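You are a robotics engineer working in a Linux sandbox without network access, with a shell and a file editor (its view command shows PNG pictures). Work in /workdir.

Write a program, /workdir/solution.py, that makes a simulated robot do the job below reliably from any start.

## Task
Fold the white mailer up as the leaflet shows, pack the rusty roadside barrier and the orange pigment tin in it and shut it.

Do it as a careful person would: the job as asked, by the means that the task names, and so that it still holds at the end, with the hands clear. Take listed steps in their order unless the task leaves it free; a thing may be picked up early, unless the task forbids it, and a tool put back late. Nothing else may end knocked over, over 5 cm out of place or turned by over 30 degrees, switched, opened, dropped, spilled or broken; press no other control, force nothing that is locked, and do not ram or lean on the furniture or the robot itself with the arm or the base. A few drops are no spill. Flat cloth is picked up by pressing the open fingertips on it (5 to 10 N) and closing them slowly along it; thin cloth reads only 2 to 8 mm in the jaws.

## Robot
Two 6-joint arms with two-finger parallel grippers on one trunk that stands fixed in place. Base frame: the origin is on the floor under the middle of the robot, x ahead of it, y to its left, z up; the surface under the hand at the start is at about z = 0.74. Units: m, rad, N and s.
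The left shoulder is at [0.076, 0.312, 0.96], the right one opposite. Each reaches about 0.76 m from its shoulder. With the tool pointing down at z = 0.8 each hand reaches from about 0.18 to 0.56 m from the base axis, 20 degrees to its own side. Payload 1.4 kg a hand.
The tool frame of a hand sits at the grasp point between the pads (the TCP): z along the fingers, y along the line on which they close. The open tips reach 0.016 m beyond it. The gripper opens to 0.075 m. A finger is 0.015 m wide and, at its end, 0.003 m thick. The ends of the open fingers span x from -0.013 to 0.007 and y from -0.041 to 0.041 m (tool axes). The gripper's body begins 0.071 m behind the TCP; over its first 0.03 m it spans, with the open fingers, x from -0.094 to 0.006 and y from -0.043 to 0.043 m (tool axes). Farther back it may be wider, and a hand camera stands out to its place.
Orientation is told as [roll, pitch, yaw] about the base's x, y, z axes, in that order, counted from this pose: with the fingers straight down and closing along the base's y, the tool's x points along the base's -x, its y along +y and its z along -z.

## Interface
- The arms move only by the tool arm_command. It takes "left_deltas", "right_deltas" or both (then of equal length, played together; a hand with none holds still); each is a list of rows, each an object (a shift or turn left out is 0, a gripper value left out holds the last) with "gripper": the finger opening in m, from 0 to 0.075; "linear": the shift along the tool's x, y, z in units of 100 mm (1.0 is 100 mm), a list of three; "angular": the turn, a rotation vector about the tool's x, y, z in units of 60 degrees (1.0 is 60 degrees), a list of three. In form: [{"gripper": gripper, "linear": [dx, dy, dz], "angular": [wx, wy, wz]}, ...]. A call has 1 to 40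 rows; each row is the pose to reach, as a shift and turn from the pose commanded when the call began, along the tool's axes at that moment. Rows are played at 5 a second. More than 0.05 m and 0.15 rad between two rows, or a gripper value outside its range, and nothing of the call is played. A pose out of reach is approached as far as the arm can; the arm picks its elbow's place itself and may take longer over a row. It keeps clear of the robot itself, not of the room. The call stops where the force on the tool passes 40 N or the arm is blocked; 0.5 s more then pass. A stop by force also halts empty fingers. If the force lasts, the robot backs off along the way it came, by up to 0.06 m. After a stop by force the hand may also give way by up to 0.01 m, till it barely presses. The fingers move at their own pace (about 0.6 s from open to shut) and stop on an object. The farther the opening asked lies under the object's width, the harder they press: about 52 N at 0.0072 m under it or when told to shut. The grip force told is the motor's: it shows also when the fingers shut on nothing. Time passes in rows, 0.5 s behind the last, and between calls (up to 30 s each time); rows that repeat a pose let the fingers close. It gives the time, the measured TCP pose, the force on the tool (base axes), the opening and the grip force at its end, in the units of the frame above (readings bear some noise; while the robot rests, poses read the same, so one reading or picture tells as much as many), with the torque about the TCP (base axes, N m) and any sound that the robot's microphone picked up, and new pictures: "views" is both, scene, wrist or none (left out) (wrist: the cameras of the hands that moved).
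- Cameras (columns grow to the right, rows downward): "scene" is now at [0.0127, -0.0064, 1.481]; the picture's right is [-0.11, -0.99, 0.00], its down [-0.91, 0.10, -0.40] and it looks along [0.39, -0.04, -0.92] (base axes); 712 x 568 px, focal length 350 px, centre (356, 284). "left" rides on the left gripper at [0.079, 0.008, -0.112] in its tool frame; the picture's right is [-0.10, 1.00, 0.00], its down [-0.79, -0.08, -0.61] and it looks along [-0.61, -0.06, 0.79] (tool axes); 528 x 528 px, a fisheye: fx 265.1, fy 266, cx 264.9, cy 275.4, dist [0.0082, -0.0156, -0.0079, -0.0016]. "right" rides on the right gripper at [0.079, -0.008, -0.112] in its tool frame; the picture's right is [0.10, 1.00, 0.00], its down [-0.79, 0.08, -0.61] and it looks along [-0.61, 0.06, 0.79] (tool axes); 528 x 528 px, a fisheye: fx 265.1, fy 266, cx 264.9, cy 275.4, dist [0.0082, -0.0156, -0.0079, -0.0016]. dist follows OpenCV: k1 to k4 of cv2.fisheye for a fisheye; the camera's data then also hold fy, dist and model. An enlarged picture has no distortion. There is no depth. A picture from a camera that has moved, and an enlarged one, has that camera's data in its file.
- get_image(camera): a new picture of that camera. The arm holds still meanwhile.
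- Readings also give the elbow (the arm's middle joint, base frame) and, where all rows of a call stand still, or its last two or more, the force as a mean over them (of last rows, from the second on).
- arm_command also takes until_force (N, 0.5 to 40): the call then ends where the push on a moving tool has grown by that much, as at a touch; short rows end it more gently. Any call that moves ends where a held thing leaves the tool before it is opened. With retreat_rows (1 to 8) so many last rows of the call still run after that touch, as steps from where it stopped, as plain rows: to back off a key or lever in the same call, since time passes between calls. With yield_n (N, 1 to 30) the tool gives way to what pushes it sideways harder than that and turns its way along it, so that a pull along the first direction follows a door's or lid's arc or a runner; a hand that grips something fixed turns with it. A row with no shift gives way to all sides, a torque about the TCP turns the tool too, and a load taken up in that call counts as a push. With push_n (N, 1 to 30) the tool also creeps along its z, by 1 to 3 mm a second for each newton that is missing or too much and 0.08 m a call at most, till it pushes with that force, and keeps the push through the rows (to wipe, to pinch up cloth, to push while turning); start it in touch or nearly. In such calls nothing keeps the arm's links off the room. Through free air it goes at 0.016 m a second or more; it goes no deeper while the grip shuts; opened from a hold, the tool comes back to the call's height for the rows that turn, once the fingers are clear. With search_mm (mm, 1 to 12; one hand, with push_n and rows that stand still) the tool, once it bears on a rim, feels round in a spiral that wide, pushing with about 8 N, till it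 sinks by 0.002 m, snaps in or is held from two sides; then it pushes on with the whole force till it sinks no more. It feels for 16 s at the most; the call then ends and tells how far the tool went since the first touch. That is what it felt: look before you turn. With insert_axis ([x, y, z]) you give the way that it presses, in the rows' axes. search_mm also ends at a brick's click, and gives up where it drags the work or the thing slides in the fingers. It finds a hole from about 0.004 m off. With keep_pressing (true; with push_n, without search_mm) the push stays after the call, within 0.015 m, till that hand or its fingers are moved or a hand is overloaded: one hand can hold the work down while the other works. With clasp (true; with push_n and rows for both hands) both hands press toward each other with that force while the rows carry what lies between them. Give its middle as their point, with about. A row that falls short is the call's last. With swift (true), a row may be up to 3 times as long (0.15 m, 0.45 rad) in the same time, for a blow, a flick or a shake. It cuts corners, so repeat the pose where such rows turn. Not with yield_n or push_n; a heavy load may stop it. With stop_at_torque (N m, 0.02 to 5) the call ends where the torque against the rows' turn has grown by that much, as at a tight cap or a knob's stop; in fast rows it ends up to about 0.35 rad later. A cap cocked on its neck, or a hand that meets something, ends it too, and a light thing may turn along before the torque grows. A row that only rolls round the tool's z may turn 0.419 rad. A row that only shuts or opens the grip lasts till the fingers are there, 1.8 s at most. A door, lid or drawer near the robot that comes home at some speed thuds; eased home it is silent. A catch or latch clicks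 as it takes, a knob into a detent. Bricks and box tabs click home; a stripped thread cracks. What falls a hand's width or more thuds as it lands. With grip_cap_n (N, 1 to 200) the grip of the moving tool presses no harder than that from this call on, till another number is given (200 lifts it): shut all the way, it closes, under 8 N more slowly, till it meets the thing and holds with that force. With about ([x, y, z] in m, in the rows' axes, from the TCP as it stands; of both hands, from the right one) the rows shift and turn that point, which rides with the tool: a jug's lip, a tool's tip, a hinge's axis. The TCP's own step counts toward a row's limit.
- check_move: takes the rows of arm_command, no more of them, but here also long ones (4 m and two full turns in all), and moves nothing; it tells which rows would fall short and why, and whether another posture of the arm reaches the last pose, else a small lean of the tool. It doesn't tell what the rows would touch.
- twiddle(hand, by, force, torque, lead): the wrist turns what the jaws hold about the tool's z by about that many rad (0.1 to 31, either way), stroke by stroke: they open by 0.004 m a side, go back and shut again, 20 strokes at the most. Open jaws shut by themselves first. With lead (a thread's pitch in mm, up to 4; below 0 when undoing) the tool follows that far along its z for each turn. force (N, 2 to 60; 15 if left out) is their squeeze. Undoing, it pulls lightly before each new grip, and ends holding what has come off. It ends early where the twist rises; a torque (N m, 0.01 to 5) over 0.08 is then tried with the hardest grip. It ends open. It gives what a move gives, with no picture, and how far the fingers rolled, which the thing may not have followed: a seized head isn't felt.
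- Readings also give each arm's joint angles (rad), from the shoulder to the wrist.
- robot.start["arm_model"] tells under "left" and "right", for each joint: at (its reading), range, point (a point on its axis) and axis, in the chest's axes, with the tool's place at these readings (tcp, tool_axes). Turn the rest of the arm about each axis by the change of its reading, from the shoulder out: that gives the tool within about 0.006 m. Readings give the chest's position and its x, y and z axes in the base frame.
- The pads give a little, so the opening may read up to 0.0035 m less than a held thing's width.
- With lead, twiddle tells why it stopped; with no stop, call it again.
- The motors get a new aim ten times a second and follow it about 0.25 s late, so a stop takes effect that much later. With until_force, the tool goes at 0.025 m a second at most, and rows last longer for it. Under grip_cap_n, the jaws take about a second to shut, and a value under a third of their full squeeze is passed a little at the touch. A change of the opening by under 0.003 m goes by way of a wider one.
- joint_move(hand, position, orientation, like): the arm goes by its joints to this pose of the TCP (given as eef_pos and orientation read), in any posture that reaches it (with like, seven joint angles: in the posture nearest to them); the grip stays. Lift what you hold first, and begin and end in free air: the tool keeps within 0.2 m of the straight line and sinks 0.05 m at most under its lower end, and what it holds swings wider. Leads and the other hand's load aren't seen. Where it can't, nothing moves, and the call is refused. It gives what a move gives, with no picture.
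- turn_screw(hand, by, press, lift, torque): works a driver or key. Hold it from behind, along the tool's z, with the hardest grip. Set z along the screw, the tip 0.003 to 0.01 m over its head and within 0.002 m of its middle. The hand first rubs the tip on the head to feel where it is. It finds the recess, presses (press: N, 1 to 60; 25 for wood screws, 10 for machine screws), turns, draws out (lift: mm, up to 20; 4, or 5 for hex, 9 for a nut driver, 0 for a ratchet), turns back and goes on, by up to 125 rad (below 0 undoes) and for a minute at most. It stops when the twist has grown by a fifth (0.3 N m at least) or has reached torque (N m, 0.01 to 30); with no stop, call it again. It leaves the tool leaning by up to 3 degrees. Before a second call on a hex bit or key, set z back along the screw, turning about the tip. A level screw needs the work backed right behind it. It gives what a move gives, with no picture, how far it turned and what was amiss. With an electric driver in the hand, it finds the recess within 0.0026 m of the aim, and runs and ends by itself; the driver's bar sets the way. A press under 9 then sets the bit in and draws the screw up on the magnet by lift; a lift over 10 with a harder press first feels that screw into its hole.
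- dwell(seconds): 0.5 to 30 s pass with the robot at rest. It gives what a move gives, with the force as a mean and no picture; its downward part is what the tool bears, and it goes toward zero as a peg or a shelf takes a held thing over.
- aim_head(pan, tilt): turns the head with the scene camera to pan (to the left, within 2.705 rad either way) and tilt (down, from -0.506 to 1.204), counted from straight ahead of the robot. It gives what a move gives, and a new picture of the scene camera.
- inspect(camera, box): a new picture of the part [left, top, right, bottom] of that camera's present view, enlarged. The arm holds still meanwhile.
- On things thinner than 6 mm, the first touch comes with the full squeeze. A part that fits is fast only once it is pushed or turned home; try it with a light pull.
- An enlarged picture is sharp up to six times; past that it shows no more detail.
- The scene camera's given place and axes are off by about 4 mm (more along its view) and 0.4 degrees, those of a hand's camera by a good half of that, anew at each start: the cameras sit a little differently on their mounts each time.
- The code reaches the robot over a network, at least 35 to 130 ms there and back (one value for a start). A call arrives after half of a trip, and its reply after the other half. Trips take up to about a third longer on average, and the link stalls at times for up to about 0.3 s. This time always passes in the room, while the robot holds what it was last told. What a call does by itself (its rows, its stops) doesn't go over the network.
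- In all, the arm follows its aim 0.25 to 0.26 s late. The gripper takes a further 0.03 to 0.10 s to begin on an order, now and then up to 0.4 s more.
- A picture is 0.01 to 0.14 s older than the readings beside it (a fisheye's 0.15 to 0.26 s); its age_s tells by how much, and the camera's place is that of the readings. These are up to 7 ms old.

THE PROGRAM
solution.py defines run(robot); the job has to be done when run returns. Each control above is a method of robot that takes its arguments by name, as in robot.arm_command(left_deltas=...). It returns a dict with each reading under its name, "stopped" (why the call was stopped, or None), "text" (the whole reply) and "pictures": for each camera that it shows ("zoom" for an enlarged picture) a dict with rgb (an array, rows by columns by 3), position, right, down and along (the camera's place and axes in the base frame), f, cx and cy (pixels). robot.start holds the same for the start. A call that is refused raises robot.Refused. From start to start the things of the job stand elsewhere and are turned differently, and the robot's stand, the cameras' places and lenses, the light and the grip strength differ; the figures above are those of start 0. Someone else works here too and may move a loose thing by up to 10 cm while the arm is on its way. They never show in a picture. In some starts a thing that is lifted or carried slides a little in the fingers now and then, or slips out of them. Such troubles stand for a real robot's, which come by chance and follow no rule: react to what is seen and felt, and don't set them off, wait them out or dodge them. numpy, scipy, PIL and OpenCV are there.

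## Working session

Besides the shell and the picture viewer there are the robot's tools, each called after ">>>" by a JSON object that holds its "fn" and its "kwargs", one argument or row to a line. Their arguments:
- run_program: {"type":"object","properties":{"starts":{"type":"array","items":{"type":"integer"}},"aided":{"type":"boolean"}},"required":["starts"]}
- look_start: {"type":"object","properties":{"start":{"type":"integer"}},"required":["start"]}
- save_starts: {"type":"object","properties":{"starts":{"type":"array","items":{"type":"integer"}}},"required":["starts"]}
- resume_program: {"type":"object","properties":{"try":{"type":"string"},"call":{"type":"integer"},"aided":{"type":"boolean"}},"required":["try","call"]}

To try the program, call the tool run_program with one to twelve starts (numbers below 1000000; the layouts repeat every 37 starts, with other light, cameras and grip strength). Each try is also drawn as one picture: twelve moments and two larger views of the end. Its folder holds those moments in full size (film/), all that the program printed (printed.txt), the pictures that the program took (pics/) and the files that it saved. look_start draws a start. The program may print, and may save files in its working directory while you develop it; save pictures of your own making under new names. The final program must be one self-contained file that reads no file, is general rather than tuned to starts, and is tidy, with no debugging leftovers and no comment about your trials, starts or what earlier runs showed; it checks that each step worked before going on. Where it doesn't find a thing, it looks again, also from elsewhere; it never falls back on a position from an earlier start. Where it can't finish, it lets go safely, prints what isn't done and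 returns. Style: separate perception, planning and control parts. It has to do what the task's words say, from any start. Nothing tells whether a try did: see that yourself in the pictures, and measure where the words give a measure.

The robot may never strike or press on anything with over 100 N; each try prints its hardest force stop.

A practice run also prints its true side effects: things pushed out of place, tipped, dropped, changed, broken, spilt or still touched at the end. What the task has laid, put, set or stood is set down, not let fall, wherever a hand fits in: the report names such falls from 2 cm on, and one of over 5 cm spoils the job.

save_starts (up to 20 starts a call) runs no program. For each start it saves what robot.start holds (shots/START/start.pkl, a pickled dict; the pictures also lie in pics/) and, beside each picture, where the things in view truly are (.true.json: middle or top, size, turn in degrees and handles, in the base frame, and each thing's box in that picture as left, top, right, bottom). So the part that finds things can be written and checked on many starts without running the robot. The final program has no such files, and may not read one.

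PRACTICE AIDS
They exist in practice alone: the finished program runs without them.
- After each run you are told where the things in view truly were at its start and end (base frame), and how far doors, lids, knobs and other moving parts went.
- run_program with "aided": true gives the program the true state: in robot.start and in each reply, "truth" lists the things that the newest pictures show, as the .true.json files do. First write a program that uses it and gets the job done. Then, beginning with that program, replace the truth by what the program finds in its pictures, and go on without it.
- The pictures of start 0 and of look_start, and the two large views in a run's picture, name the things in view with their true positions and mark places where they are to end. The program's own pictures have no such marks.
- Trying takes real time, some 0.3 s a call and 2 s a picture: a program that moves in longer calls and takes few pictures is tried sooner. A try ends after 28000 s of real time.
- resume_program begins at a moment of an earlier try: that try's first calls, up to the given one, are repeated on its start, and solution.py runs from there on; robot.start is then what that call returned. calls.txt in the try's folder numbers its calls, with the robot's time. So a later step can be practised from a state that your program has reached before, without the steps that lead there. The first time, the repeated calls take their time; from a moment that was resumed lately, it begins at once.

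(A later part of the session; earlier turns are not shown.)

```bash
cd /workdir; cat dev/strokes.py dev/moves.py
```

```text
TIP = (1, 0, 16)
FLIP = (-1, 1)
LENGTHS = {"front": 65.4, "inner": 64.6, "wing": 56.5, "flap": 60.5, "ear": 58.7, "lid": 150.0}


def between(states, step=12.0):
    """These states of the mailer with others between, no more than so many degrees or millimetres apart."""
    way = [states[0]]
    for a, b in zip(states[:-1], states[1:]):
        change = max(np.degrees(np.abs(b.angles - a.angles).sum() + np.linalg.norm(rotvec(b.R @ a.R.T))),
                     np.linalg.norm(b.origin - a.origin) / MM / 2)
        count = max(1, int(np.ceil(change / step)))
        way += [a.toward(b, (i + 1) / count) for i in range(count)]
    return way


def flat_on(mailer, name, pitch, flip, lean=0.0):
    """Tool axes with the pads flat on a panel folded farther by the lean, pointing at its crease but for the pitch."""
    along, out, inside = mailer.axes(name)
    c, s = column(cosd(lean)), column(sind(lean))
    out, inside = c * out + s * inside, c * inside - s * out
    return tool_frame(column(sind(pitch)) * along - column(cosd(pitch)) * out, column(np.sign(flip)) * inside)


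def drawn_back(step, distances, opening, mailer=None, touch=None):
    return [Step(step.p - step.R[..., 2] * d * MM, step.R, (0, 0, 0), opening, mailer or step.mailer,
                 step.touch if touch is None else touch) for d in distances]


def lowest_corner(R):
    return 1 + 5 * np.clip(-R[..., 2, 0] / 0.15, -1, 1)


def pinch_stroke(mailer, name, turn, along, pitch, flip, held=None, gap=2.5, press=26.0):
    """Pinches a panel that lies low between its edge and its crease, and tips it up about the inner fingertip."""
    parent, rest = PANELS[INDEX[name]].parent, mailer[name]
    flat = mailer.folded({name: 0})
    touch = ("table", "footing", name, parent, PANELS[INDEX[parent]].parent or parent)
    edge = LENGTHS[name.split()[-1]] * cosd(rest)
    gap = max(gap, (OPEN - edge) / 2 - 2)

    def step(lean, height, opening, state, push=0.0, share=1.0, speed=0.05):
        R = flat_on(mailer.folded({name: 90 + lean}), name, pitch, flip)
        inner = edge + gap - OPEN if opening == OPEN else edge - opening
        place = flat.on(name, along, inner + (1 - share) * opening / 2, height + 1.5)
        return Step(place, R, vector(lowest_corner(R), share * np.sign(flip) * opening / 2, 16), opening, state,
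                    touch, -push * UP, speed)
    tips = [step(lean, 0, held or OPEN - 2 * gap, mailer.folded({name: rest + lean}), press,
                 speed=0.003 if 0 < lean < 3 and rest < 5 else 0.03)
            for lean in (-2, *np.linspace(2, turn, 5))]
    after = mailer.folded({name: sprung_back(rest + turn)})
    return {"hover": [step(-3, 30 + 65 * sind(rest), OPEN, mailer), step(-3, 8, OPEN, mailer)],
            "land": [step(-3, 0, OPEN, mailer, speed=0.02), step(-3, -1, OPEN, mailer, press, 0.45, 0.03)],
            "tip": tips,
            "leave": [step(turn, 1, OPEN, after), step(turn / 2, 15, OPEN, after, speed=0.1),
                      step(-3, 30 + 65 * sind(after[name]), OPEN, after, speed=0.1)]}


def turning_force(state, crease, rest, place):
    """The push at this place that holds a crease at its angle."""
    _, out, inside = state.axes(crease)
    way = np.cross(np.cross(out, inside), np.mean(np.reshape(place, (-1, 3)), 0) - state.on(crease, 0, 0))
    return way / (way @ way) * crease_moment(crease, rest, state[crease])


def grip_stroke(rest, states, name, along, out, pitch, flip, press=0.0, touch=(), lever=None, bearing=None):
    """Takes a raised panel between the pads, leads it through these states and lets go in the last.

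    While a crease turns, the hand presses down with so many newtons, at the grip or at the bearing (X, Y).
    The lever is a crease that is turned by a push rather than by the pads' hold.
    """
    touch = (name, *touch)

    def step(state, force=0.0, aside=0.0):
        place = state.on(name, along, out, aside)
        push = turning_force(state, lever, rest[lever], place) if lever and force else 0
        return Step(place, flat_on(state, name, pitch, flip), TIP, 0, state, touch, push - force * UP,
                    moment=np.cross(state.at(*bearing) - place, -force * UP) if bearing else (0, 0, 0))
    span = LENGTHS[name.split()[-1]]
    corners = rest.on(name, np.array([-25, 25, 0]), np.array([span, span, 30]))
    astray = (corners - states[0].on(name, 0, 0)) @ states[0].axes(name)[2] / MM
    forces = [0.0] + [press * np.any(a.angles != b.angles) for a, b in zip(states[:-2], states[1:])] + [0.0]
    return {"reach": drawn_back(step(states[0], aside=(astray.min() + astray.max()) / 2), (55, 35, 15, 0),
                                min(np.ptp(astray) + 28, OPEN), rest),
            "lead": [step(state, force) for state, force in zip(states, forces)],
            "leave": drawn_back(step(states[-1]), (0, 25, 50), 32)}


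def flatten_stroke(mailer, name, along, out, pitch, flip, start=72, end=178):
    """Leads a wall upright in a grip, presses it on down with the outer fingertip and lets it come back."""
    rest, after = mailer[name], sprung_back(end)

    def step(angle, rested):
        state, slant = mailer.folded({name: angle}), angle - 88
        opening = 3 + (LENGTHS[name] + 8 - np.min(out)) * sind(slant)
        R = flat_on(mailer.folded({name: 88}), name, pitch * (1 - slant / 180), flip)
        place = state.on(name, along, out, -1.5)
        push = turning_force(state, name, rested, place)
        if rested == rest:
            push = push + state.axes(name)[2] * np.interp(angle, (88, 100, 140, 170), (0, 2.5, 3.5, 13))
        return Step(place, R, vector(1, -np.sign(flip) * opening / 2, 16), opening, state,
                    (name, "floor", "table"), push)
    up = grip_stroke(mailer, [mailer.folded({name: a}) for a in (start, 88)], name, along, out, pitch, flip)
    ease = [step(a, after) for a in np.linspace(end, after, 5)[1:]]
    return {"reach": up["reach"], "lead": up["lead"], "press": [step(a, rest) for a in np.linspace(88, end, 7)[1:]],
            "ease": ease, "leave": drawn_back(ease[-1], (0, 25, 55), 36)}


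def leaning(mailer, lean_x, lean_y, roll):
    """Tool axes with the hand leaning toward the mailer's X and Y, and the jaws turned from its X."""
    z = -mailer.way(np.tan(np.radians(lean_x)), np.tan(np.radians(lean_y)), 1.0)
    return tool_frame(z, mailer.way(cosd(roll), sind(roll)))


def pin_stroke(states, x, y, lean_x, lean_y, roll, press=20.0):
    """Presses the floor to the table with shut fingertips while the mailer goes through these states."""
    R = leaning(states[0], lean_x, lean_y, roll)
    flat = [name for name in ("floor", "back", "left wall", "right wall") if all(s[name] < 5 for s in states)]

    def step(state, height, push=0.0, speed=0.08):
        return Step(state.at(x, y, 3 + height), R, vector(lowest_corner(R), 0, 16), 0, state, ("table", *flat),
                    -push * UP, speed)
    return {"hover": drawn_back(step(states[0], 8), (60, 25, 0), 0),
            "land": [step(states[0], 0, 0, 0.02), step(states[0], -1, press, 0.03)],
            "stay": [step(state, -1, press) for state in states[1:]],
            "leave": drawn_back(step(states[-1], 5), (0, 25, 60), 0)}


def clamp_stroke(states, name, along, out, pitch, flip, press=8.0):
    """Holds the mailer to the table by a wall that is locked, while it goes through these states."""
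    mailer, side = states[0], name.split()[0]
    R, place = flat_on(mailer, name, pitch, flip), mailer.on(name, along, out, 3.4 * (side in HANDS))
    touch = [panel for panel in INDEX if panel.startswith(side) and "wing" not in panel]

    def step(state, force=0.0):
        return Step(place, R, TIP, 0, state, touch, -force * UP, moment=0.7 * np.cross(mailer.origin - place, -force * UP))
    return {"hover": drawn_back(step(mailer), (70, 45, 20, 0), 34), "land": [step(mailer), step(mailer, press)],
            "stay": [step(state, press) for state in states[1:]],
            "leave": [step(states[-1])] + drawn_back(step(states[-1]), (0, 30, 70), 34)}


def roll_stroke(mailer, side, along, pitch, tilt, seat=15.0, press=27.0):
    """Pushes a side wall up and its inner wall over with one fingertip, while the other comes to back the wall.

    Then the hand slides down till its body bears on the roll, whose tabs go home at a light squeeze.
    """
    wall, top, roll = (f"{side} {part}" for part in ("wall", "top", "inner"))
    touch = wall, top, roll, side + " front ear", side + " back ear"
    flip = 1 if side == "right" else -1
    low, rest = mailer[wall], mailer[roll]

    def step(raised, rolled, lean, opening, out=39, push=(0, 0)):
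        over = max(rolled - 140, 0) * 2.25
        state = mailer.folded({wall: raised, top: over, roll: rolled - over})
        return Step(state.on(roll, along, out, -1.5), flat_on(state, wall, pitch, flip, 90 - lean - raised),
                    vector(5, flip * opening / 2, 16), opening, state, touch,
                    push[0] * mailer.way(-flip, 0) - push[1] * UP, 0.05)
    home = mailer.folded({wall: 90, top: 90, roll: 90})

    def seated(height, force=0.0, opening=12):
        return Step(home.on(wall, seat - 63.5, 66.5 + height, 3.2), flat_on(home, wall, 46.5, flip), (3, 0, -71),
                    opening, home, (*touch, "floor", "table", *(name + "!" for name in (*touch, "front"))),
                    -force * UP, 0.03)
    return {"reach": drawn_back(step(low, rest, tilt, 20, 17), (45, 28, 12, 0), 20),
            "over": [step(low + 18, rest + 4, tilt, 20, 18, (1.5, 0)), step(low / 3 + 46, rest + 8, tilt, 34, 26, (1.5, 0)),
                     step(70, rest + 10, tilt / 2 + 23, 48, 33, (1.5, 0)), step(83, rest / 2 + 42, 45, 60, 38, (1.5, 0.5)),
                     step(88, 92, 34, 51, push=(2, 1.5)), step(88, 110, 16, 42, push=(2, 3)),
                     step(88, 128, 0, 35, push=(1.5, 3.5))],
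            "home": [step(89, total, 0, opening, push=(1.5, 4)) for total, opening in ((145, 27), (162, 19), (175, 13))],
            "seat": [seated(14, 3), seated(3, 4), seated(2, press / 2), seated(0, press)],
            "leave": [seated(height, opening=26) for height in (8, 40, 85)]}


def leading_corner(R, way):
    return 1 + 6 * np.clip(R[..., 0] @ way / 0.15, -1, 1)


def wing_stroke(mailer, name, along, pitch, flip, out=36.0):
    """Pushes a wing over with one fingertip, while the other goes behind the lid, and pinches it flat."""
    rest, flat = mailer[name], mailer.folded({name: 0})
    R, (_, outward, inside) = flat_on(flat, name, pitch, flip), flat.axes(name)

    def step(angle, clear, rested=rest, lift=0.0):
        state = mailer.folded({name: angle})
        place, thick = state.on(name, along, out, -1.5 - lift), 3 * (angle < 85)
        opening = max(out * sind(angle) - (1.5 + lift) * cosd(angle) + 1.5 + clear - thick, 0)
        push = turning_force(state, name, rested, place)
        return Step(place, R, vector(leading_corner(R, -outward), np.sign(flip) * (opening / 2 + thick), 16), opening,
                    state, (name, "lid"), push - inside * min(push @ inside, 0), 0.04)
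    first, last = step(rest, 12, lift=7), step(95, 9, 95, 6)
    return {"reach": drawn_back(first, (50, 25, 0), first.opening),
            "close": [step(angle, clear) for angle, clear in ((rest + 12, 10), (85, 8), (105, 5), (128, 2), (152, 0), (178, -4))],
            "leave": [step(160, 6, 160, 3), step(128, 8, 128, 4), *drawn_back(last, (0, 25, 45), last.opening)]}


def tuck_stroke(mailer, along, pitch, flip, lean, out=40.0, narrow=44):
    """One fingertip bends the flap under; the other lands on the lid and brings it down till the flap is in."""
    start, rest, across = mailer.ajar, mailer["flap"], mailer.way(1, 0)

    def pose(state, place, finger, slope, opening, push):
        span, down = mailer.way(0, cosd(slope), sind(slope)), mailer.way(0, sind(slope), -cosd(slope))
        R = tool_frame(column(cosd(pitch)) * down + column(sind(pitch)) * across, column(np.sign(flip)) * span)
        return Step(place + column(along) * across * MM, R,
                    vector(leading_corner(R, -UP), finger * np.sign(flip) * opening / 2, 16), opening, state,
                    ("flap", "lid"), push, 0.04)

    def on_flap(elevation, flap, slope, opening, lift=0.0):
        state = mailer.lid_at(elevation, flap)
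        place = state.on("flap", 0, out + max(100 - flap, 0) / 8, -1.5 - lift)
        push = turning_force(state, "flap", rest, place) + state.axes("lid")[2] * 1.2 * (opening == narrow)
        return pose(state, place, -1, slope, opening, push)

    def astride(elevation, flap=113):
        depth = out * sind(flap) + 1.5 - 1.5 * cosd(flap)
        return on_flap(elevation, flap, max(np.degrees(np.arcsin(depth / narrow)) - elevation, 0), narrow)

    def on_lid(elevation, slope, force, lift=0.0):
        state = mailer.lid_at(elevation, 100)
        return pose(state, state.on("lid", 0, 62, -1.5 - lift), 1, slope, 66, mailer.way(0, -force / 4, -force))
    return {"reach": drawn_back(on_flap(start, rest, lean, 60, 7), (45, 20, 0), 60),
            "close": [on_flap(start - 2, rest + 4, lean, 60), on_flap(start - 8, (rest + 104) / 2, lean / 2, 60),
                      on_flap(start - 10, 100, 0, 60), astride(start - 14, 108),
                      *(astride(e) for e in np.linspace(start - 14, 23, 7)[1:])],
            "leave": [on_lid(19, 18, 3), on_lid(12, 4, 4), *(on_lid(12, 4, 0, lift) for lift in (6, 30, 70))]}


def backstop_stroke(states, along, pitch, flip, away):
    """Puts the back of an open fingertip behind the back wall, while the mailer goes through these states."""
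    wall = states[0].folded({"back": 85})
    flat, inside = flat_on(wall, "back", pitch, flip), wall.axes("back")[2]
    R = tool_frame(flat[..., 2] + column(np.tan(np.radians(away))) * inside, flat[..., 1])

    def step(state, gap):
        return Step(wall.on("back", along, 42, -4.5 - gap), R, vector(1, np.sign(flip) * OPEN / 2, 16), OPEN, state,
                    ("back", "lid"), speed=0.04)
    return {"hover": drawn_back(step(states[0], 18), (35, 15, 0), OPEN, touch=()), "land": [step(states[0], 3)],
            "stay": [step(state, 3) for state in states[1:]],
            "leave": drawn_back(step(states[-1], 14), (0, 20, 45), OPEN, touch=())}


def shut_stroke(mailer, x, out, lean_x, lean_y, roll, press=1.5):
    """Presses the lid down with shut fingertips."""
    R, start = leaning(mailer, lean_x, lean_y, roll), mailer.ajar

    def step(elevation, height, push=0.0, speed=0.03):
        state = mailer.lid_at(elevation, 88 + elevation / 2)
        return Step(state.on("lid", x, out, -1.5 - height), R, vector(lowest_corner(R), 0, 16), 0, state,
                    ("lid", "flap"), -push * UP, speed)
    return {"reach": drawn_back(step(start, 10), (50, 20, 0), 0),
            "close": [step(start, 0), step(start / 2 + 1, 0, press / 2), step(2, 0, press)],
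            "leave": [step(2, 3), step(0, 25, speed=0.08), step(0, 70, speed=0.1)]}


def carry_stroke(mailer, name, good, place, turn, end, lean, height, tip_back=0.0, width=None):
    """Takes one of the goods from above and sets it down at a place; turn and end are the hand's headings there.

    The hand leans along its pads all the while, and toward the mailer's front by tip_back at the end.
    """
    width, clear = width or GOODS[name][1] / MM, 4.0 * (name == "tin")

    def step(spot, heading, raised, opening, back=0.0, push=0.0, speed=0.08):
        ahead = vector(cosd(heading), sind(heading), 0)
        down = -UP - column(np.tan(np.radians(lean))) * ahead + column(np.tan(np.radians(back))) * mailer.way(0, 1)
        R = tool_frame(down, np.cross(UP, ahead))
        up = clear + raised + np.abs(R[..., 2, 1]) * width / 2
        return Step(spot + column(up) * UP * MM, R, vector(lowest_corner(R), 0, 16), opening, mailer,
                    (name, "table", "floor"), -push * UP, speed)
    source, held, wide = good.centre - good.half[2] * UP, width - 8, width + 24
    return {"hover": [step(source, turn, max(height, 55), wide)],
            "reach": [step(source, turn, 14, wide), step(source, turn, 0, wide, push=3.0 * (clear == 0), speed=0.03)],
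            "lift": [step(source, turn, 8, held, speed=0.03), step(source, turn, height, held)],
            "back": [step(source, turn, 8, held), step(source, turn, 0, held, speed=0.02),
                     step(source, turn, 0, wide), step(source, turn, height, wide)],
            "set": [step(place, end, height, held, tip_back), step(place, end, 10, held, tip_back, speed=0.05),
                    step(place, end, 0, held, tip_back, 1.0, 0.02)],
            "leave": [step(place, end, raised, width + 12, tip_back) for raised in (0, 25, max(height, 55))]}


class Move:
    """A stroke whose free values are yet to be chosen; build takes the mailer and those values."""

    def __init__(self, what, build, hands=HANDS, **ranges):
        self.what, self.build, self.hands, self.ranges = what, build, hands, ranges


class Plan:
    """A move with its hand and its values; called with the mailer, it gives the stroke."""

    def __init__(self, move, hand, cost, values):
        self.move, self.hand, self.cost, self.values = move, hand, cost, values

    def __call__(self, mailer, **more):
        return self.move.build(mailer, **self.values, **more)


def through(mailer, changes):
    """The mailer's states as these changes, of creases or of its pose, are made one after the other."""
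    states = [mailer]
    for change in changes:
        states.append(states[-1].folded(change) if isinstance(change, dict) else states[-1].laid(*change))
    return between(states[1:], 15)


SPOTS = {"front": (-80, 80), "inner": (-40, 40, 0, 60), "ear": (-4, 14, 5, 8)}
GRIPS = {"front": dict(along=(-75, 75, 0, 150), out=(22, 35), pitch=(-45, 45, 0, 40)),
         "inner": dict(along=(-45, 45, 0, 60), out=(25, 38), pitch=(-45, 45, 0, 40)),
         "ear": dict(along=(-12, 16), out=(18, 38), pitch=(-55, 125)),
         "flap": dict(along=(-55, 55, 0, 80), out=(28, 42), pitch=(-50, 50, 0, 40)),
         "wing": dict(along=(-24, -10), out=(26, 42), pitch=(20, 100))}


def pinch_move(name, hands=HANDS):
    def build(mailer, along, **values):
        beside_notch = np.sign(along) * (24 + 0.7 * np.abs(along)) if name == "front" else along
        return pinch_stroke(mailer, name, 48, beside_notch, **values)
    return Move(f"the edge of the {name}", build, hands, along=SPOTS[name.split()[-1]], pitch=(-35, 35, 0, 12), flip=FLIP)


def bend_move(name, changes, press=3.0, hands=HANDS, touch=(), lever=None, bearing=None, **ranges):
    def build(mailer, **values):
        return grip_stroke(mailer, through(mailer, changes), name, press=press, touch=touch, lever=lever,
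                           bearing=bearing, **values)
    return Move("the " + name, build, hands, **{**GRIPS[name.split()[-1]], **ranges}, flip=FLIP)


def back_ear_move(side):
    ear = side + " back ear"
    return bend_move(ear, [{ear: 60}, {ear: 154}, {ear: 95}], out=(20, 32), pitch=(-55, 55, 0, 45))


def back_wall_move(side, angle):
    ear = side + " back ear"
    return bend_move(ear, [{ear: 88}, {"back": angle}, {"back": sprung_back(angle) + 3}], 6.0, lever="back")


def front_ear_move(side):
    ear = side + " front ear"

    def build(mailer, **values):
        changes = [{ear: mailer[ear], "front": 88}, {ear: 160}, {ear: 90}, {"front": 90}]
        return grip_stroke(mailer, through(mailer, changes), ear, press=4.0, bearing=(0, -61.5), **values)
    return Move("the " + ear, build, along=(-8, 6), out=(28, 42), pitch=(55, 125, 90, 25), flip=FLIP)


def side_move(side):
    wall, inner = side + " wall", side + " inner"
    return bend_move(inner, [{inner: 55}, {wall: 25, inner: 65}, {wall: 60, inner: 58}, {wall: 84, inner: 44},
                             {wall: 44, inner: 46}], 1.0, [side], (side + " back ear", side + " front ear"), wall)


def flatten_move(hand):
    return Move("the front wall", lambda mailer, **values: flatten_stroke(mailer, "front", **values), [hand],
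                along=(-70, 70, 0, 60), out=(44, 48), pitch=(-30, 30, 0, 15), flip=FLIP)


def roll_move(side):
    return Move(f"the {side} roll", lambda mailer, **values: roll_stroke(mailer, side, **values), [side],
                along=(-30, 20), pitch=(0, 50), tilt=(46, 60, 56, 6))


def pin_move(hand, states=(), x=(-20, 62)):
    side = 1 if hand == "right" else -1
    return Move("the floor", lambda mailer, x, **values: pin_stroke([mailer, *states], side * x, **values), [hand],
                x=x, y=(-25, 50), lean_x=(-35, 35, 0, 20), lean_y=(-35, 35, 0, 20), roll=(-180, 180))


def side_pin_move(hand, states=()):
    return pin_move(hand, states, (110, 152))


def clamp_move(hand, states=()):
    wall = hand + " wall"
    return Move("the " + wall, lambda mailer, **values: clamp_stroke([mailer, *states], wall, **values), [hand],
                along=(-30, 25), out=(25, 42), pitch=(10, 60, 25, 25), flip=FLIP)


def front_clamp_move(hand, states=()):
    way = 1 if hand == "right" else -1

    def build(mailer, along, lean, **values):
        return clamp_stroke([mailer, *states], "front", way * along, pitch=-way * lean, **values)
    return Move("the front", build, [hand], along=(-20, 45, 15, 40), out=(28, 40), lean=(10, 52, 35, 25), flip=FLIP)


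def prop_move(hand, states=()):
    """Holds the back wall upright, and the mailer to the table, by a back ear."""
    ear = hand + " back ear"

    def build(mailer, **values):
        upright = through(mailer, [{ear: 88}, {"back": 90}])
        stroke = grip_stroke(mailer, upright + upright[-1:], ear, press=6.0, lever="back", bearing=(0, 61.5), **values)
        stroke["lead"].pop()
        held = stroke["lead"][-1]
        stroke["stay"] = [Step(held.p, held.R, (0, 0, 0), 0, state, held.touch) for state in (held.mailer, *states)]
        return stroke
    return Move("the " + ear, build, [hand], along=(-5, 18), out=(25, 42), pitch=(20, 80, 60, 25), flip=FLIP)


def slide_move(mailer, name, way):
    """Slides the mailer by a raised panel; the front wall is stood up on the way."""
    held = max(mailer[name], 62)
    changes = [{name: held}, {name: max(held, 90)}, *way[:-1:3], way[-1], {name: max(mailer[name], 54)}]
    return bend_move(name, changes, **({"pitch": (-55, 125)} if "ear" in name else {}))


def flap_move(angle):
    """Bends the flap with the lid led back a little, so that the hand needn't point upward."""
    return bend_move("flap", [{}, {"lid": -19, "flap": angle}, {"lid": -2, "flap": sprung_back(angle) + 3}], 5.0, bearing=(0, 55))


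def reopen_move():
    return bend_move("flap", [{}, {"lid": -15, "flap": 75}, {"lid": 5, "flap": 60}], 3.0, bearing=(0, 30))


def wing_move(side, angle):
    wing = side + " wing"
    return bend_move(wing, [{}, {wing: angle}, {wing: sprung_back(angle) + 3}], 5.0, [side], bearing=(0, 55))


def wing_flat_move(side):
    wing = side + " wing"
    return Move("the " + wing, lambda mailer, **values: wing_stroke(mailer, wing, **values), [side],
                along=(-28, 0), pitch=(10, 55, 25, 25), flip=FLIP)


def tuck_move(hand):
    way = 1 if hand == "right" else -1

    def build(mailer, tilt, **values):
        return tuck_stroke(mailer, pitch=-way * tilt, **values)
    return Move("the flap", build, [hand], along=(-20, 20, 0, 10), tilt=(5, 40, 22, 12), lean=(0, 35, 0, 25), flip=FLIP)


def backstop_move(hand, states=()):
    way = 1 if hand == "right" else -1

    def build(mailer, along, lean, **values):
        return backstop_stroke([mailer, *states], way * along, -way * lean, **values)
    return Move("the back wall", build, [hand], along=(-15, 30, 0, 15), lean=(15, 65, 40, 30), away=(10, 40, 15, 25), flip=FLIP)


def shut_move():
    return Move("the lid", shut_stroke, x=(-40, 40, 0, 30), out=(85, 105), lean_x=(-30, 30, 0, 20),
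                lean_y=(-30, 15, 0, 20), roll=(-180, 180))


def carry_move(room, name, place, heading, height, **ranges):
    """Carries one of the goods to place(mailer, **values), the barrier so that it lies along heading(mailer)."""
    def build(mailer, turn, end, lean, tip_back=0.0, width=None, **values):
        good = room.blocks[name]
        if name == "barrier":
            turn, end = np.degrees(good.yaw) + 180 * (turn > 0), heading(mailer) + 180 * (end > 0)
        return carry_stroke(mailer, name, good, place(mailer, **values), turn, end, lean, height, tip_back, width)
    return Move("the " + name, build, HANDS[::-1], turn=(-180, 180), end=(-180, 180), lean=(-35, 35, 0, 15), **ranges)


def aside_move(room, name, pose):
    return carry_move(room, name, lambda mailer: np.r_[pose[:2], TABLE], lambda mailer: pose[2], 34)


PACKING = {"barrier": dict(x=(-1, 1), y=(17, 27, 23, 3), tip_back=(0, 20, 0, 12)),
           "tin": dict(x=(-35, 35, 0, 40), y=(-29, -22, -26, 2))}


def pack_move(room, name):
    return carry_move(room, name, lambda mailer, x, y: mailer.at(x, y, 3), lambda mailer: mailer.yaw, 88, **PACKING[name])
```

```bash
cd /workdir; cat dev/ctrl.py dev/work.py dev/skills.py
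```

```text
class Arm:
    """What is known of one arm: its errors, its last command and the true angles that this aims at."""

    def __init__(self, hand, reading):
        self.hand, self.kin = hand, Kinematics(hand)
        self.offsets = np.zeros(6)
        self.trim, self.drag, self.torque, self.shift = np.zeros(6), np.zeros(6), np.zeros(6), np.zeros(3)
        self.read(reading)
        self.aim, self.target, self.opening, self.adrift = self.pose, self.angles(), min(self.width, OPEN), True

    def read(self, reading):
        self.pose = np.array(reading[self.hand + "_eef_pos"]), from_rpy(reading[self.hand + "_orientation"])
        self.measured = self.kin.inverse(*self.pose)[0]
        self.width = reading[self.hand + "_grip_width"] / MM
        self.force = np.array(reading[self.hand + "_force"])

    def reoffset(self, offsets):
        self.target, self.offsets = self.target + offsets - self.offsets, offsets

    def angles(self):
        return self.measured + self.offsets + self.kin.sag(self.measured) - self.kin.FLEX * self.torque

    def place(self, tip=(0, 0, 0)):
        p, R = self.kin.forward(self.angles())[:2]
        return p + self.shift + R @ tip * MM

    def lag(self):
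        """How far the hand is from where it was to go."""
        return np.linalg.norm(self.kin.forward(self.target)[0] + self.shift - self.place())

    def command(self, q, torque):
        """The pose to ask for, so that the soft joints come to rest at q under this load."""
        self.drag = np.clip(self.drag + (q - self.target) / 0.002, -1, 1)
        self.target, self.torque = q, torque
        give = torque * (1 / self.kin.STIFFNESS + self.kin.FLEX) + self.kin.FRICTION * self.drag + self.trim
        return self.kin.forward(q - self.offsets - self.kin.sag(q - self.offsets) + give)[:2]

    def goal(self, step):
        """The angles and the torques for a step; a push is eased where the wrist would lag too far behind its aim."""
        q = self.kin.inverse(step.p - self.shift, step.R)[0]
        torque = self.kin.torques(q, step.tip, step.push, step.moment)
        lag = np.linalg.norm(torque / self.kin.STIFFNESS @ self.kin.forward(q)[3])
        return q, torque / max(1.0, lag / 0.375), step.opening, step.speed


def bridged(rows):
    """The rows after the first, with more between those that lie too far apart to be played."""
    dense = []
    for (p0, R0, _), (p1, R1, opening) in zip(rows[:-1], rows[1:]):
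        turn = rotvec(R1 @ R0.T)
        count = 1 + int(max(np.linalg.norm(p1 - p0) / 0.048, np.linalg.norm(turn) / 0.145))
        dense += [(p0 + share * (p1 - p0), cv2.Rodrigues(share * turn)[0] @ R0, opening)
                  for share in np.arange(1, count + 1) / count]
    return dense


class Hands:
    """Plays steps on the arms."""

    def __init__(self, robot):
        self.robot, self.reply, self.clicks = robot, robot.start, 0
        self.arms = {hand: Arm(hand, robot.start) for hand in HANDS}

    def __getitem__(self, hand):
        return self.arms[hand]

    def play(self, hand, rows, **options):
        """Rows are (position, axes, opening). Tells whether all of them ran."""
        arm = self[hand]
        rows = bridged([(*arm.aim, arm.opening)] + rows)
        for first in range(0, len(rows), 40):
            part, (p0, R0) = rows[first:first + 40], arm.aim
            options[hand + "_deltas"] = [{"gripper": float(opening * MM), "linear": (R0.T @ (p - p0) * 10).tolist(),
                                          "angular": (rotvec(R0.T @ R) * 3 / np.pi).tolist()} for p, R, opening in part]
            self.reply = self.robot.arm_command(**options)
            self.clicks += self.reply["text"].count("click")
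            for each in self.arms.values():
                each.read(self.reply)
            *arm.aim, arm.opening = part[-1]
            if self.reply["stopped"] or "out of reach" in self.reply["text"]:
                arm.torque = np.zeros(6)
                arm.aim, arm.target, arm.adrift = arm.pose, arm.angles(), True
                return False
        return True

    def run(self, hand, goals, **options):
        """Goals are (angles, torques, opening, speed)."""
        arm, rows = self[hand], []
        for q, torque, opening, speed in goals:
            ends = np.array([arm.target + arm.torque / arm.kin.STIFFNESS, q + torque / arm.kin.STIFFNESS])
            p, R = arm.kin.forward(np.linspace(*ends, 9))[:2]
            shift = 8 * np.linalg.norm(np.diff(p, axis=0), axis=1).max()
            turn = 8 * np.linalg.norm(rotvec(R[1:] @ R[:-1].transpose(0, 2, 1)), axis=1).max()
            count = max(1, int(np.ceil(max(shift / (0.2 * speed), turn / min(0.1, 2 * speed)))))
            legs = zip(np.linspace(arm.target, q, count + 1)[1:], np.linspace(arm.torque, torque, count + 1)[1:])
            rows += [(*arm.command(*leg), opening) for leg in legs]
        return self.play(hand, rows, **options)

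    def follow(self, hand, steps, **options):
        return self.run(hand, [self[hand].goal(step) for step in steps], **options)

    def insist(self, hand, steps, **options):
        """Follows steps that may well be stopped on the way, each to its end."""
        for step in steps:
            any(self.follow(hand, [step], **options) for _ in range(3))

    def steer(self, hand, steps, within=0.016):
        """Follows steps in contact, and adds what one falls short by to the next; gives how many were reached."""
        arm = self[hand]
        for reached, step in enumerate(steps):
            done = self.follow(hand, [step])
            tell(JJ, hand, "steer")
            if not done or arm.lag() > within:
                return reached
            arm.trim = np.clip(arm.trim + 0.7 * (arm.target - arm.angles()), -arm.kin.TRIM, arm.kin.TRIM)
        return len(steps)

    def travel(self, hand, way, opening):
        """Goes through free air by these joint angles."""
        arm = self[hand]
        arm.trim = np.zeros(6)
        done = self.run(hand, [(q, np.zeros(6), opening, 0.16) for q in way + way[-1:]])
        if done and (arm.adrift or np.abs(arm.angles() - arm.target).max() > 0.03):
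            arm.aim, arm.adrift = arm.kin.forward(arm.measured + arm.kin.FRICTION * arm.drag)[:2], False
            arm.target = arm.angles()
            done = self.run(hand, [(way[-1], np.zeros(6), opening, 0.16)])
        return done

    def settle(self, hand, within=0.001):
        """Works off what the joints' friction leaves of the last move in free air."""
        arm = self[hand]
        for _ in range(3):
            miss = arm.target - arm.angles()
            if arm.lag() < within:
                break
            off = np.abs(miss) > 0.0012
            arm.trim = arm.trim + 0.8 * np.clip(miss, -0.02, 0.02) * off
            arm.drag = np.where(off, np.clip(arm.drag + 1.2 * np.sign(miss), -1, 1), arm.drag)
            self.play(hand, [(*arm.command(arm.target, arm.torque), arm.opening)])

    def anchor(self, hand, step):
        """Takes a hand that has made contact to be where this step has it."""
        arm = self[hand]
        arm.shift = arm.shift + step.p + step.R @ step.tip - arm.place(step.tip / MM)

    def squeeze(self, hand, opening, force=200):
        """Moves the fingers alone and gives the width that they come to."""
        self.play(hand, [(*self[hand].aim, opening)] * 2, grip_cap_n=force)
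        return self[hand].width


HEAD_TURNS = (0.0, 1.15), (0.3, 1.1), (-0.3, 1.1), (0.0, 1.2)


class Stuck(Exception):
    """A step can't be done."""


class Astray(Exception):
    """Things aren't as a stroke took them to be."""


def other(hand):
    return HANDS[1 - HANDS.index(hand)]


class Workplace:
    """What the robot knows of the table, and its ways to look and to get about."""

    def __init__(self, robot):
        self.hands, self.room = Hands(robot), Room()
        self.eyes, self.planner = Eyes(robot, self.hands), Planner(self.room)
        self.mailer = self.wood = self.holding = None
        self.unsure = {}

    def obstacle(self, hand):
        """The other arm as it stands."""
        arm = self.hands[other(hand)]
        return arm_balls(arm.kin, arm.angles(), arm.width), RADII

    def go(self, hand, q, opening, load=None):
        arm = self.hands[hand]
        way = self.planner.route(hand, arm.target, q, max(opening, arm.width), self.mailer, self.obstacle(hand), load)
        if way is None:
            raise Stuck(f"the {hand} hand finds no free way")
        if not self.hands.travel(hand, way, opening):
            raise Astray

    def go_to(self, hand, step, load=None):
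        self.hands[hand].shift = np.zeros(3)
        self.go(hand, self.hands[hand].goal(step)[0], step.opening, load)

    def park(self, hand):
        kin = self.hands[hand].kin
        q = kin.inverse(np.array([0.17, 0.55 * kin.side, 1.0]), rot(UP, 0.9 * kin.side) @ DOWN)[0]
        if np.abs(q - self.hands[hand].target).max() > 0.2:
            self.go(hand, q, OPEN)

    def survey(self):
        """Finds the table, the blank, the leaflet and the goods with the arms out of the way."""
        for hand in HANDS:
            self.park(hand)
        for pan, tilt in HEAD_TURNS:
            view = self.eyes.scene(pan, tilt)
            top = Overhead(view, (0.1, -0.6), (0.95, 0.75), 0.005)
            self.wood = wood_colour(top)
            found = [] if self.wood is None else find_mailer(view, self.wood, Mailer([0.4, 0.15, TABLE], np.eye(3)))
            if found:
                self.mailer = found[0]
                break
        else:
            raise Stuck("the flat mailer isn't to be seen")
        room = self.room
        table = room.near, room.far, room.right, room.left = find_table(top, self.wood)
        room.far = max(room.far, room.near + 0.55)
        leaflet = find_leaflet(top, self.wood, table, covered_by(self.mailer, view, top, 0.02))
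        room.blocks["next table"] = Block((0.6, room.right - 0.33, TABLE), (0.8, 0.6, 0.18))
        room.blocks["leaflet"] = leaflet or leaflet_at(room.near + 0.33, room.right + 0.48, 0.0, 0.5)

    def spot(self, name, view, near, within):
        """One of the goods as a view shows it near this block, or None."""
        inside = self.mailer.encloses(near.centre)
        ground = TABLE + CARD * inside, self.mailer.encloses if inside else self.room.bears
        rough = find_good(name, view, near.centre[:2], within, 0.002, *ground)
        return rough and find_good(name, view, rough.centre[:2], 0.006, 0.001, *ground, rough.yaw + np.radians(np.arange(-3, 4)))

    def find_goods(self, names):
        """Looks for these goods all over the table, with the hands out of the way."""
        room = self.room
        middle, within = np.array([room.near + 0.18, (room.right + room.left) / 2]), np.array([0.2, 0.46])
        for name in names:
            for pan, tilt in HEAD_TURNS:
                view, found = self.eyes.scene(pan, tilt), None
                if name in room.blocks:
                    found = self.spot(name, self.eyes.close_up(room.blocks[name].rim(), 50), room.blocks[name], 0.03)
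                rough = None if found else find_good(name, view, middle, within, 0.002, TABLE, room.bears)
                found = found or (rough and self.spot(name, self.eyes.close_up(rough.rim(), 50), rough, 0.03))
                if found:
                    room.blocks[name] = found
                    break
            else:
                raise Stuck(f"the {name} isn't to be seen")

    def blank_in_scene(self):
        """The flat blank as the scene camera alone places it, or None if it isn't where it was."""
        view = self.eyes.close_up(rim_of(self.mailer), 25)
        view.spread = np.array([0.001, 0.001, 0.006, 0.002, 0.002, 0.001])
        blank, agreed, expected = fit_mailer(self.mailer, [view], LOOSE, CUT_AT_START)
        return blank if agreed.sum() > 0.6 * expected.sum() else None

    def sight_blank(self, blank):
        """Looks at the flat blank with both hands from several sides, and learns their errors from its outline."""
        sights, mounts = [], {hand: np.zeros(3) for hand in HANDS}
        for hand in HANDS:
            measured = []
            for q in self.planner.lookouts(hand, self.mailer, 6):
                self.go(hand, q, OPEN)
                view, read = self.eyes.raw(hand)
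                measured += [error for error in [self.eyes.learn_mount(hand, view, read)] if error is not None]
                mounts[hand] = np.median(measured or [np.zeros(3)], 0)
                sight = self.eyes.sight(hand, view, read, self.mailer)
                if sight is not None:
                    sights.append(sight)
                    self.mailer = self.eyes.calibrate(sights, blank, mounts)
            self.park(hand)
        return sights

    def calibrate(self):
        """Learns the errors of both arms and all cameras; the blank has to lie still meanwhile."""
        for _ in range(4):
            blank = self.blank_in_scene()
            if blank is not None:
                self.mailer = blank
                sights, after = self.sight_blank(blank), self.blank_in_scene()
                if after is not None and np.abs(rim_of(after) - rim_of(blank)).max() < 0.005:
                    self.eyes.calibrate_head(self.mailer)
                    self.find_goods(GOODS)
                    return sights
            self.eyes.calibrate([], self.mailer, {hand: np.zeros(3) for hand in HANDS})
            self.survey()
        raise Stuck("the flat mailer doesn't lie still")

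    def look(self, *hands, unsure=None, guesses=None):
        """Brings the mailer's state up to date, and the places of the hands that look.

        unsure gives the angles between which some creases may be; guesses are other states, each with such angles.
        """
        views = [self.eyes.wrist(hand) for hand in hands]
        hubs = [view.hub for view in views]
        views.append(self.eyes.close_up(rim_of(self.mailer)))
        self.unsure.update(unsure or {})
        tried = []
        for guess, spans in guesses or [(self.mailer, self.unsure)]:
            seen = [copy.copy(view) for view in views]
            mailer, agreed, expected = self.eyes.track(guess, seen, spans)
            tried.append((agreed.sum() - 0.45 * expected.sum(), mailer, seen, guess, spans))
        score, mailer, views, self.mailer, self.unsure = max(tried, key=lambda attempt: attempt[0])
        if score < 0:
            raise Astray
        self.mailer, self.unsure = mailer, {}
        for hand, view, hub in zip(hands, views, hubs):
            self.hands[hand].shift = view.hub - hub

    def withdraw(self, hand):
        """Opens a hand a little and draws it back and up."""
        arm = self.hands[hand]
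        p, R = arm.kin.forward(arm.angles())[:2]
        if self.room.gaps(arm_balls(arm.kin, arm.angles(), arm.width), self.mailer).min() < 3:
            way = [Step(p + shift, R, (0, 0, 0), min(arm.width + 14, OPEN), None)
                   for shift in (0 * UP, -0.03 * R[:, 2], -0.05 * R[:, 2] + 0.05 * UP)]
            arm.shift = np.zeros(3)
            self.hands.follow(hand, [step for step in way if arm.kin.inverse(step.p, R)[1] > 0] or way[:1])

    def let_go(self):
        """Ends the hold that one hand has on the mailer."""
        if self.holding:
            self.hands.follow(*self.holding)
        self.holding = None

    def clear_hands(self):
        working = other(self.holding[0]) if self.holding else HANDS[0]
        self.withdraw(working)
        self.let_go()
        self.withdraw(other(working))
        for hand in sorted(HANDS, key=lambda hand: -self.hands[hand].place()[2]):
            self.park(hand)

    def possible_states(self):
        """What the mailer may be like once no hand holds it: states, each with the angles between which creases may be."""
        m = self.mailer
        if m.locked() and m["lid"] > 25:
            return [(m.lid_at(8, 90), {"lid": (65, 98)}), (m.lid_at(45, 58), {"lid": (5, 75), "flap": (40, 85)})]
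        loose = {name: (sprung_back(m[name]) - 12, m[name] + 20) for name in list(INDEX)[1:] if m[name] > 10}
        return [(m, {name: span for name in INDEX if (span := self.unsure.get(name, loose.get(name)))})]

    def find_again(self):
        """Takes the hands away and looks for the mailer all over the table."""
        self.clear_hands()
        for pan, tilt in HEAD_TURNS:
            view, best = self.eyes.scene(pan, tilt), (0.55, None)
            for state, unsure in self.possible_states():
                for guess in find_mailer(view, self.wood, state, 3):
                    mailer, agreed, expected = self.eyes.track(guess, [self.eyes.close_up(rim_of(guess))], unsure, LOOSE)
                    best = max(best, (agreed.sum() / max(expected.sum(), 50), mailer), key=lambda pair: pair[0])
                    if best[0] > 0.75:
                        break
            if best[1] is not None:
                self.mailer, self.unsure = best[1], {}
                return self.find_goods([name for name in GOODS if name in self.room.blocks])
        raise Stuck("the mailer isn't to be seen")

    def plan(self, *moves, mailer=None, beside=None, rounds=5):
        """The best plan for any of these moves; from a cost of 100 on it can't be done."""
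        mailer, best = mailer or self.mailer, None
        for move in moves:
            for hand in move.hands:
                if (self.holding and self.holding[0] == hand) or (best and best.cost < 2):
                    continue
                others = beside or (self.obstacle(hand) if self.holding else None)
                cost, values = self.planner.choose(hand, lambda **v: move.build(mailer, **v), move.ranges, others, rounds)
                if best is None or cost < best.cost:
                    best = Plan(move, hand, cost, values)
        return best

    def set_out(self, plan):
        """Goes to where a stroke begins."""
        if plan.cost >= 100:
            raise Stuck(f"no hand can get at {plan.move.what}")
        if not self.holding:
            self.park(other(plan.hand))
        self.go_to(plan.hand, steps_of(plan(self.mailer))[0])

    def approach(self, plan):
        """Goes to where a stroke begins and gives it as it fits what the hand sees from there."""
        self.set_out(plan)
        planned = self.mailer
        self.look(plan.hand)
        if np.linalg.norm(self.mailer.at(0, -100) - planned.at(0, -100)) > 0.02:
            raise Astray
        return plan(self.mailer)


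class Skills(Workplace):
    """The strokes as the hands play them."""

    def pinch(self, plan, name):
        hand, stroke, rest = plan.hand, self.approach(plan), self.mailer[name]
        self.hands.follow(hand, stroke["hover"])
        self.hands.settle(hand)
        self.hands.follow(hand, stroke["land"])
        stroke = plan(self.mailer, held=self.hands.squeeze(hand, 40, 12))
        tell(self, hand, "shut")
        self.hands.anchor(hand, stroke["tip"][0])
        for step in stroke["tip"]:
            step.opening = 40
        self.hands.follow(hand, stroke["tip"])
        tell(self, hand, "tipped")
        self.hands.follow(hand, stroke["leave"], grip_cap_n=200)
        self.mailer = stroke["leave"][-1].mailer
        self.look(hand, unsure={name: (rest - 3, self.mailer[name] + 30)})

    def take(self, plan):
        """Grips a panel and leads it; gives the stroke, or None where the fingers shut on nothing."""
        hand, stroke = plan.hand, self.approach(plan)
        self.hands.follow(hand, stroke["reach"] + stroke["lead"][:1])
        width = self.hands.squeeze(hand, 0)
        tell(self, hand, "gripped")
        if not 1 < width < 4.5:
            raise Astray
        for steps in ([stroke["lead"][i:i + 3] for i in range(1, len(stroke["lead"]), 3)] if EACH else [stroke["lead"][1:]]):
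            self.hands.follow(hand, steps)
            tell(self, hand, "led")
        return stroke

    def bend(self, plan, *names):
        """Leads a panel in a grip, lets go and looks at these creases."""
        before, stroke = self.mailer, self.take(plan)
        self.hands.follow(plan.hand, stroke["leave"])
        self.mailer = stroke["leave"][-1].mailer
        self.look(plan.hand, unsure={name: (min(before[name], self.mailer[name] - 25), self.mailer[name] + 15) for name in names})

    def plan_hold(self, hold_move, *moves, mailer=None):
        """Plans the other hand's hold so that it leaves room for these moves; gives the whole cost too."""
        tried, beside = [], None
        while len(tried) < 4 and all(cost > 12 for cost, _ in tried):
            state, steps, cost = mailer or self.mailer, [], 0.0
            for move in moves:
                plan = self.plan(move, mailer=state, beside=beside)
                steps, cost = steps + steps_of(plan(state)), cost + plan.cost
                state = steps[-1].mailer
            hold = self.plan(hold_move(other(plan.hand), [step.mailer for step in steps[4:-3:3]]),
                             beside=self.planner.swept(plan.hand, steps))
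            beside = self.planner.swept(hold.hand, hold(self.mailer)["stay"][:1])
            tried.append((cost + hold.cost, hold))
        return min(tried, key=lambda pair: pair[0])

    def pin(self, hold):
        stroke = self.approach(hold)
        self.hands.follow(hold.hand, stroke["hover"] + stroke["land"])
        tell(self, hold.hand, "pinned")
        self.holding = hold.hand, stroke["leave"]

    def prop(self, hold):
        stroke = self.take(hold)
        self.holding, self.mailer = (hold.hand, stroke["leave"]), stroke["lead"][-1].mailer

    def flatten(self, plan):
        hand, stroke = plan.hand, self.approach(plan)
        self.hands.follow(hand, stroke["reach"] + stroke["lead"][:1])
        self.hands.squeeze(hand, 0)
        self.hands.follow(hand, stroke["lead"][1:])
        tell(self, hand, "upright")
        for steps in ([[s] for s in stroke["press"]] if EACH else [stroke["press"]]):
            self.hands.follow(hand, steps)
            tell(self, hand, "pressed")
        for steps in stroke["ease"][:2], stroke["ease"][2:]:
            self.hands.follow(hand, steps)
        self.hands.follow(hand, stroke["leave"])
        self.mailer = stroke["leave"][-1].mailer

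    def seat(self, hand, stroke):
        """Works a roll's tabs into their slots; tells whether they clicked."""
        clicks = self.hands.clicks
        self.hands.insist(hand, stroke["home"] + stroke["seat"][:-1])
        tell(self, hand, "seated")
        for _ in range(5):
            if self.hands[hand].lag() > 0.025:
                break
            last = self.hands.clicks > clicks
            self.hands.insist(hand, stroke["seat"][-1:])
            self.hands.squeeze(hand, 5, 25)
            self.hands.squeeze(hand, 13, 25)
            tell(self, hand, "squeezed")
            if last:
                break
        return self.hands.clicks > clicks

    def roll(self, plan, side):
        """Rolls a side in and sees whether it stays."""
        hand, stroke = plan.hand, self.approach(plan)
        wall, top, inner = (f"{side} {part}" for part in ("wall", "top", "inner"))
        self.hands.follow(hand, stroke["reach"])
        for part in ([[s] for s in stroke["over"]] if EACH else [stroke["over"]]):
            self.hands.follow(hand, part, grip_cap_n=25)
            tell(self, hand, "rolled")
        if self.hands[hand].lag() < 0.02 and self.seat(hand, stroke):
            self.hands.insist(hand, stroke["leave"], grip_cap_n=200)
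            self.mailer = stroke["leave"][-1].mailer.folded({"back": 90, side + " front ear": 90, side + " back ear": 90})
            self.look(hand)
        else:
            self.mailer = stroke["leave"][-1].mailer
            self.withdraw(hand)
            self.mailer = self.mailer.folded({wall: 48, top: 20, inner: 72})
            self.look(hand, unsure={wall: (0, 92), inner: (35, 115), top: (0, 92)})

    def close(self, plan, unsure):
        """Plays a stroke on the lid and looks at these creases."""
        hand, stroke = plan.hand, self.approach(plan)
        self.hands.follow(hand, stroke["reach"])
        for steps in ([[s] for s in stroke["close"]] if EACH else [stroke["close"]]):
            self.hands.follow(hand, steps)
            tell(self, hand, "close")
        snap(self)
        self.hands.follow(hand, stroke["leave"])
        self.mailer = stroke["leave"][-1].mailer
        self.look(hand, unsure=unsure)

    def tuck(self, plan):
        hand, stroke = plan.hand, self.approach(plan)
        self.hands.follow(hand, stroke["reach"])
        reached = self.hands.steer(hand, stroke["close"])
        self.hands[hand].trim = np.zeros(6)
        if reached == len(stroke["close"]):
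            self.hands.follow(hand, stroke["leave"])
        else:
            self.hands.follow(hand, stroke["close"][reached::-1] + stroke["reach"][::-1])
        self.let_go()
        self.mailer = stroke["leave"][-1].mailer
        self.look(hand, guesses=self.possible_states())

    def pick(self, plan, name):
        """Takes one of the goods where the hand's camera shows it; gives how wide it is in the fingers."""
        hand, blocks = plan.hand, self.room.blocks
        self.set_out(plan)
        seen = self.spot(name, self.eyes.wrist(hand), blocks[name], 0.04)
        if seen is None or abs(np.sin(seen.yaw - blocks[name].yaw)) > 0.3:
            raise Astray
        blocks[name] = Block(seen.centre, GOODS[name], blocks[name].yaw + np.arctan(np.tan(seen.yaw - blocks[name].yaw)))
        stroke = plan(self.mailer)
        self.hands.follow(hand, stroke["hover"] + stroke["reach"][:1])
        self.hands.settle(hand)
        self.hands.follow(hand, stroke["reach"][1:])
        width = self.hands.squeeze(hand, 0, 25)
        tell(self, hand, "picked")
        if not 12 < width < GOODS[name][1] / MM + 5:
            raise Astray
        return width

    def carry(self, plan, name):
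        """Sets one of the goods down elsewhere, or back where the way there fails, and looks where it stands."""
        hand, arm, blocks, width = plan.hand, self.hands[plan.hand], self.room.blocks, self.pick(plan, name)
        stroke, (p, R) = plan(self.mailer, width=width), arm.kin.forward(arm.angles())[:2]
        good, arrived = blocks[name], False
        load = (good.rim() - p) @ R
        try:
            if self.hands.follow(hand, stroke["lift"]):
                self.go_to(hand, stroke["set"][0], load)
                if self.mailer.encloses(stroke["set"][-1].p):
                    self.look(hand)
                arrived = True
        finally:
            if not arrived and abs(arm.width - width) < 5:
                self.go_to(hand, stroke["lift"][-1], load)
                self.hands.follow(hand, stroke["back"])
        if not arrived:
            raise Astray
        stroke = plan(self.mailer, width=width)
        self.hands.follow(hand, stroke["set"][:2])
        self.hands.settle(hand)
        self.hands.follow(hand, stroke["set"][2:])
        tell(self, hand, "set")
        p_set, R_set = arm.kin.forward(arm.angles())[:2]
        left = Block(p_set + R_set @ R.T @ (good.centre - p), GOODS[name])
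        self.hands.squeeze(hand, stroke["leave"][0].opening)
        self.hands.follow(hand, stroke["leave"])
        seen = self.spot(name, self.eyes.wrist(hand), left, 0.03) or left
        print("  left at", left.centre, seen.centre, np.degrees(seen.yaw))
        blocks[name] = Block(seen.centre + arm.shift, GOODS[name], seen.yaw)
        if seen is left:
            raise Astray
```

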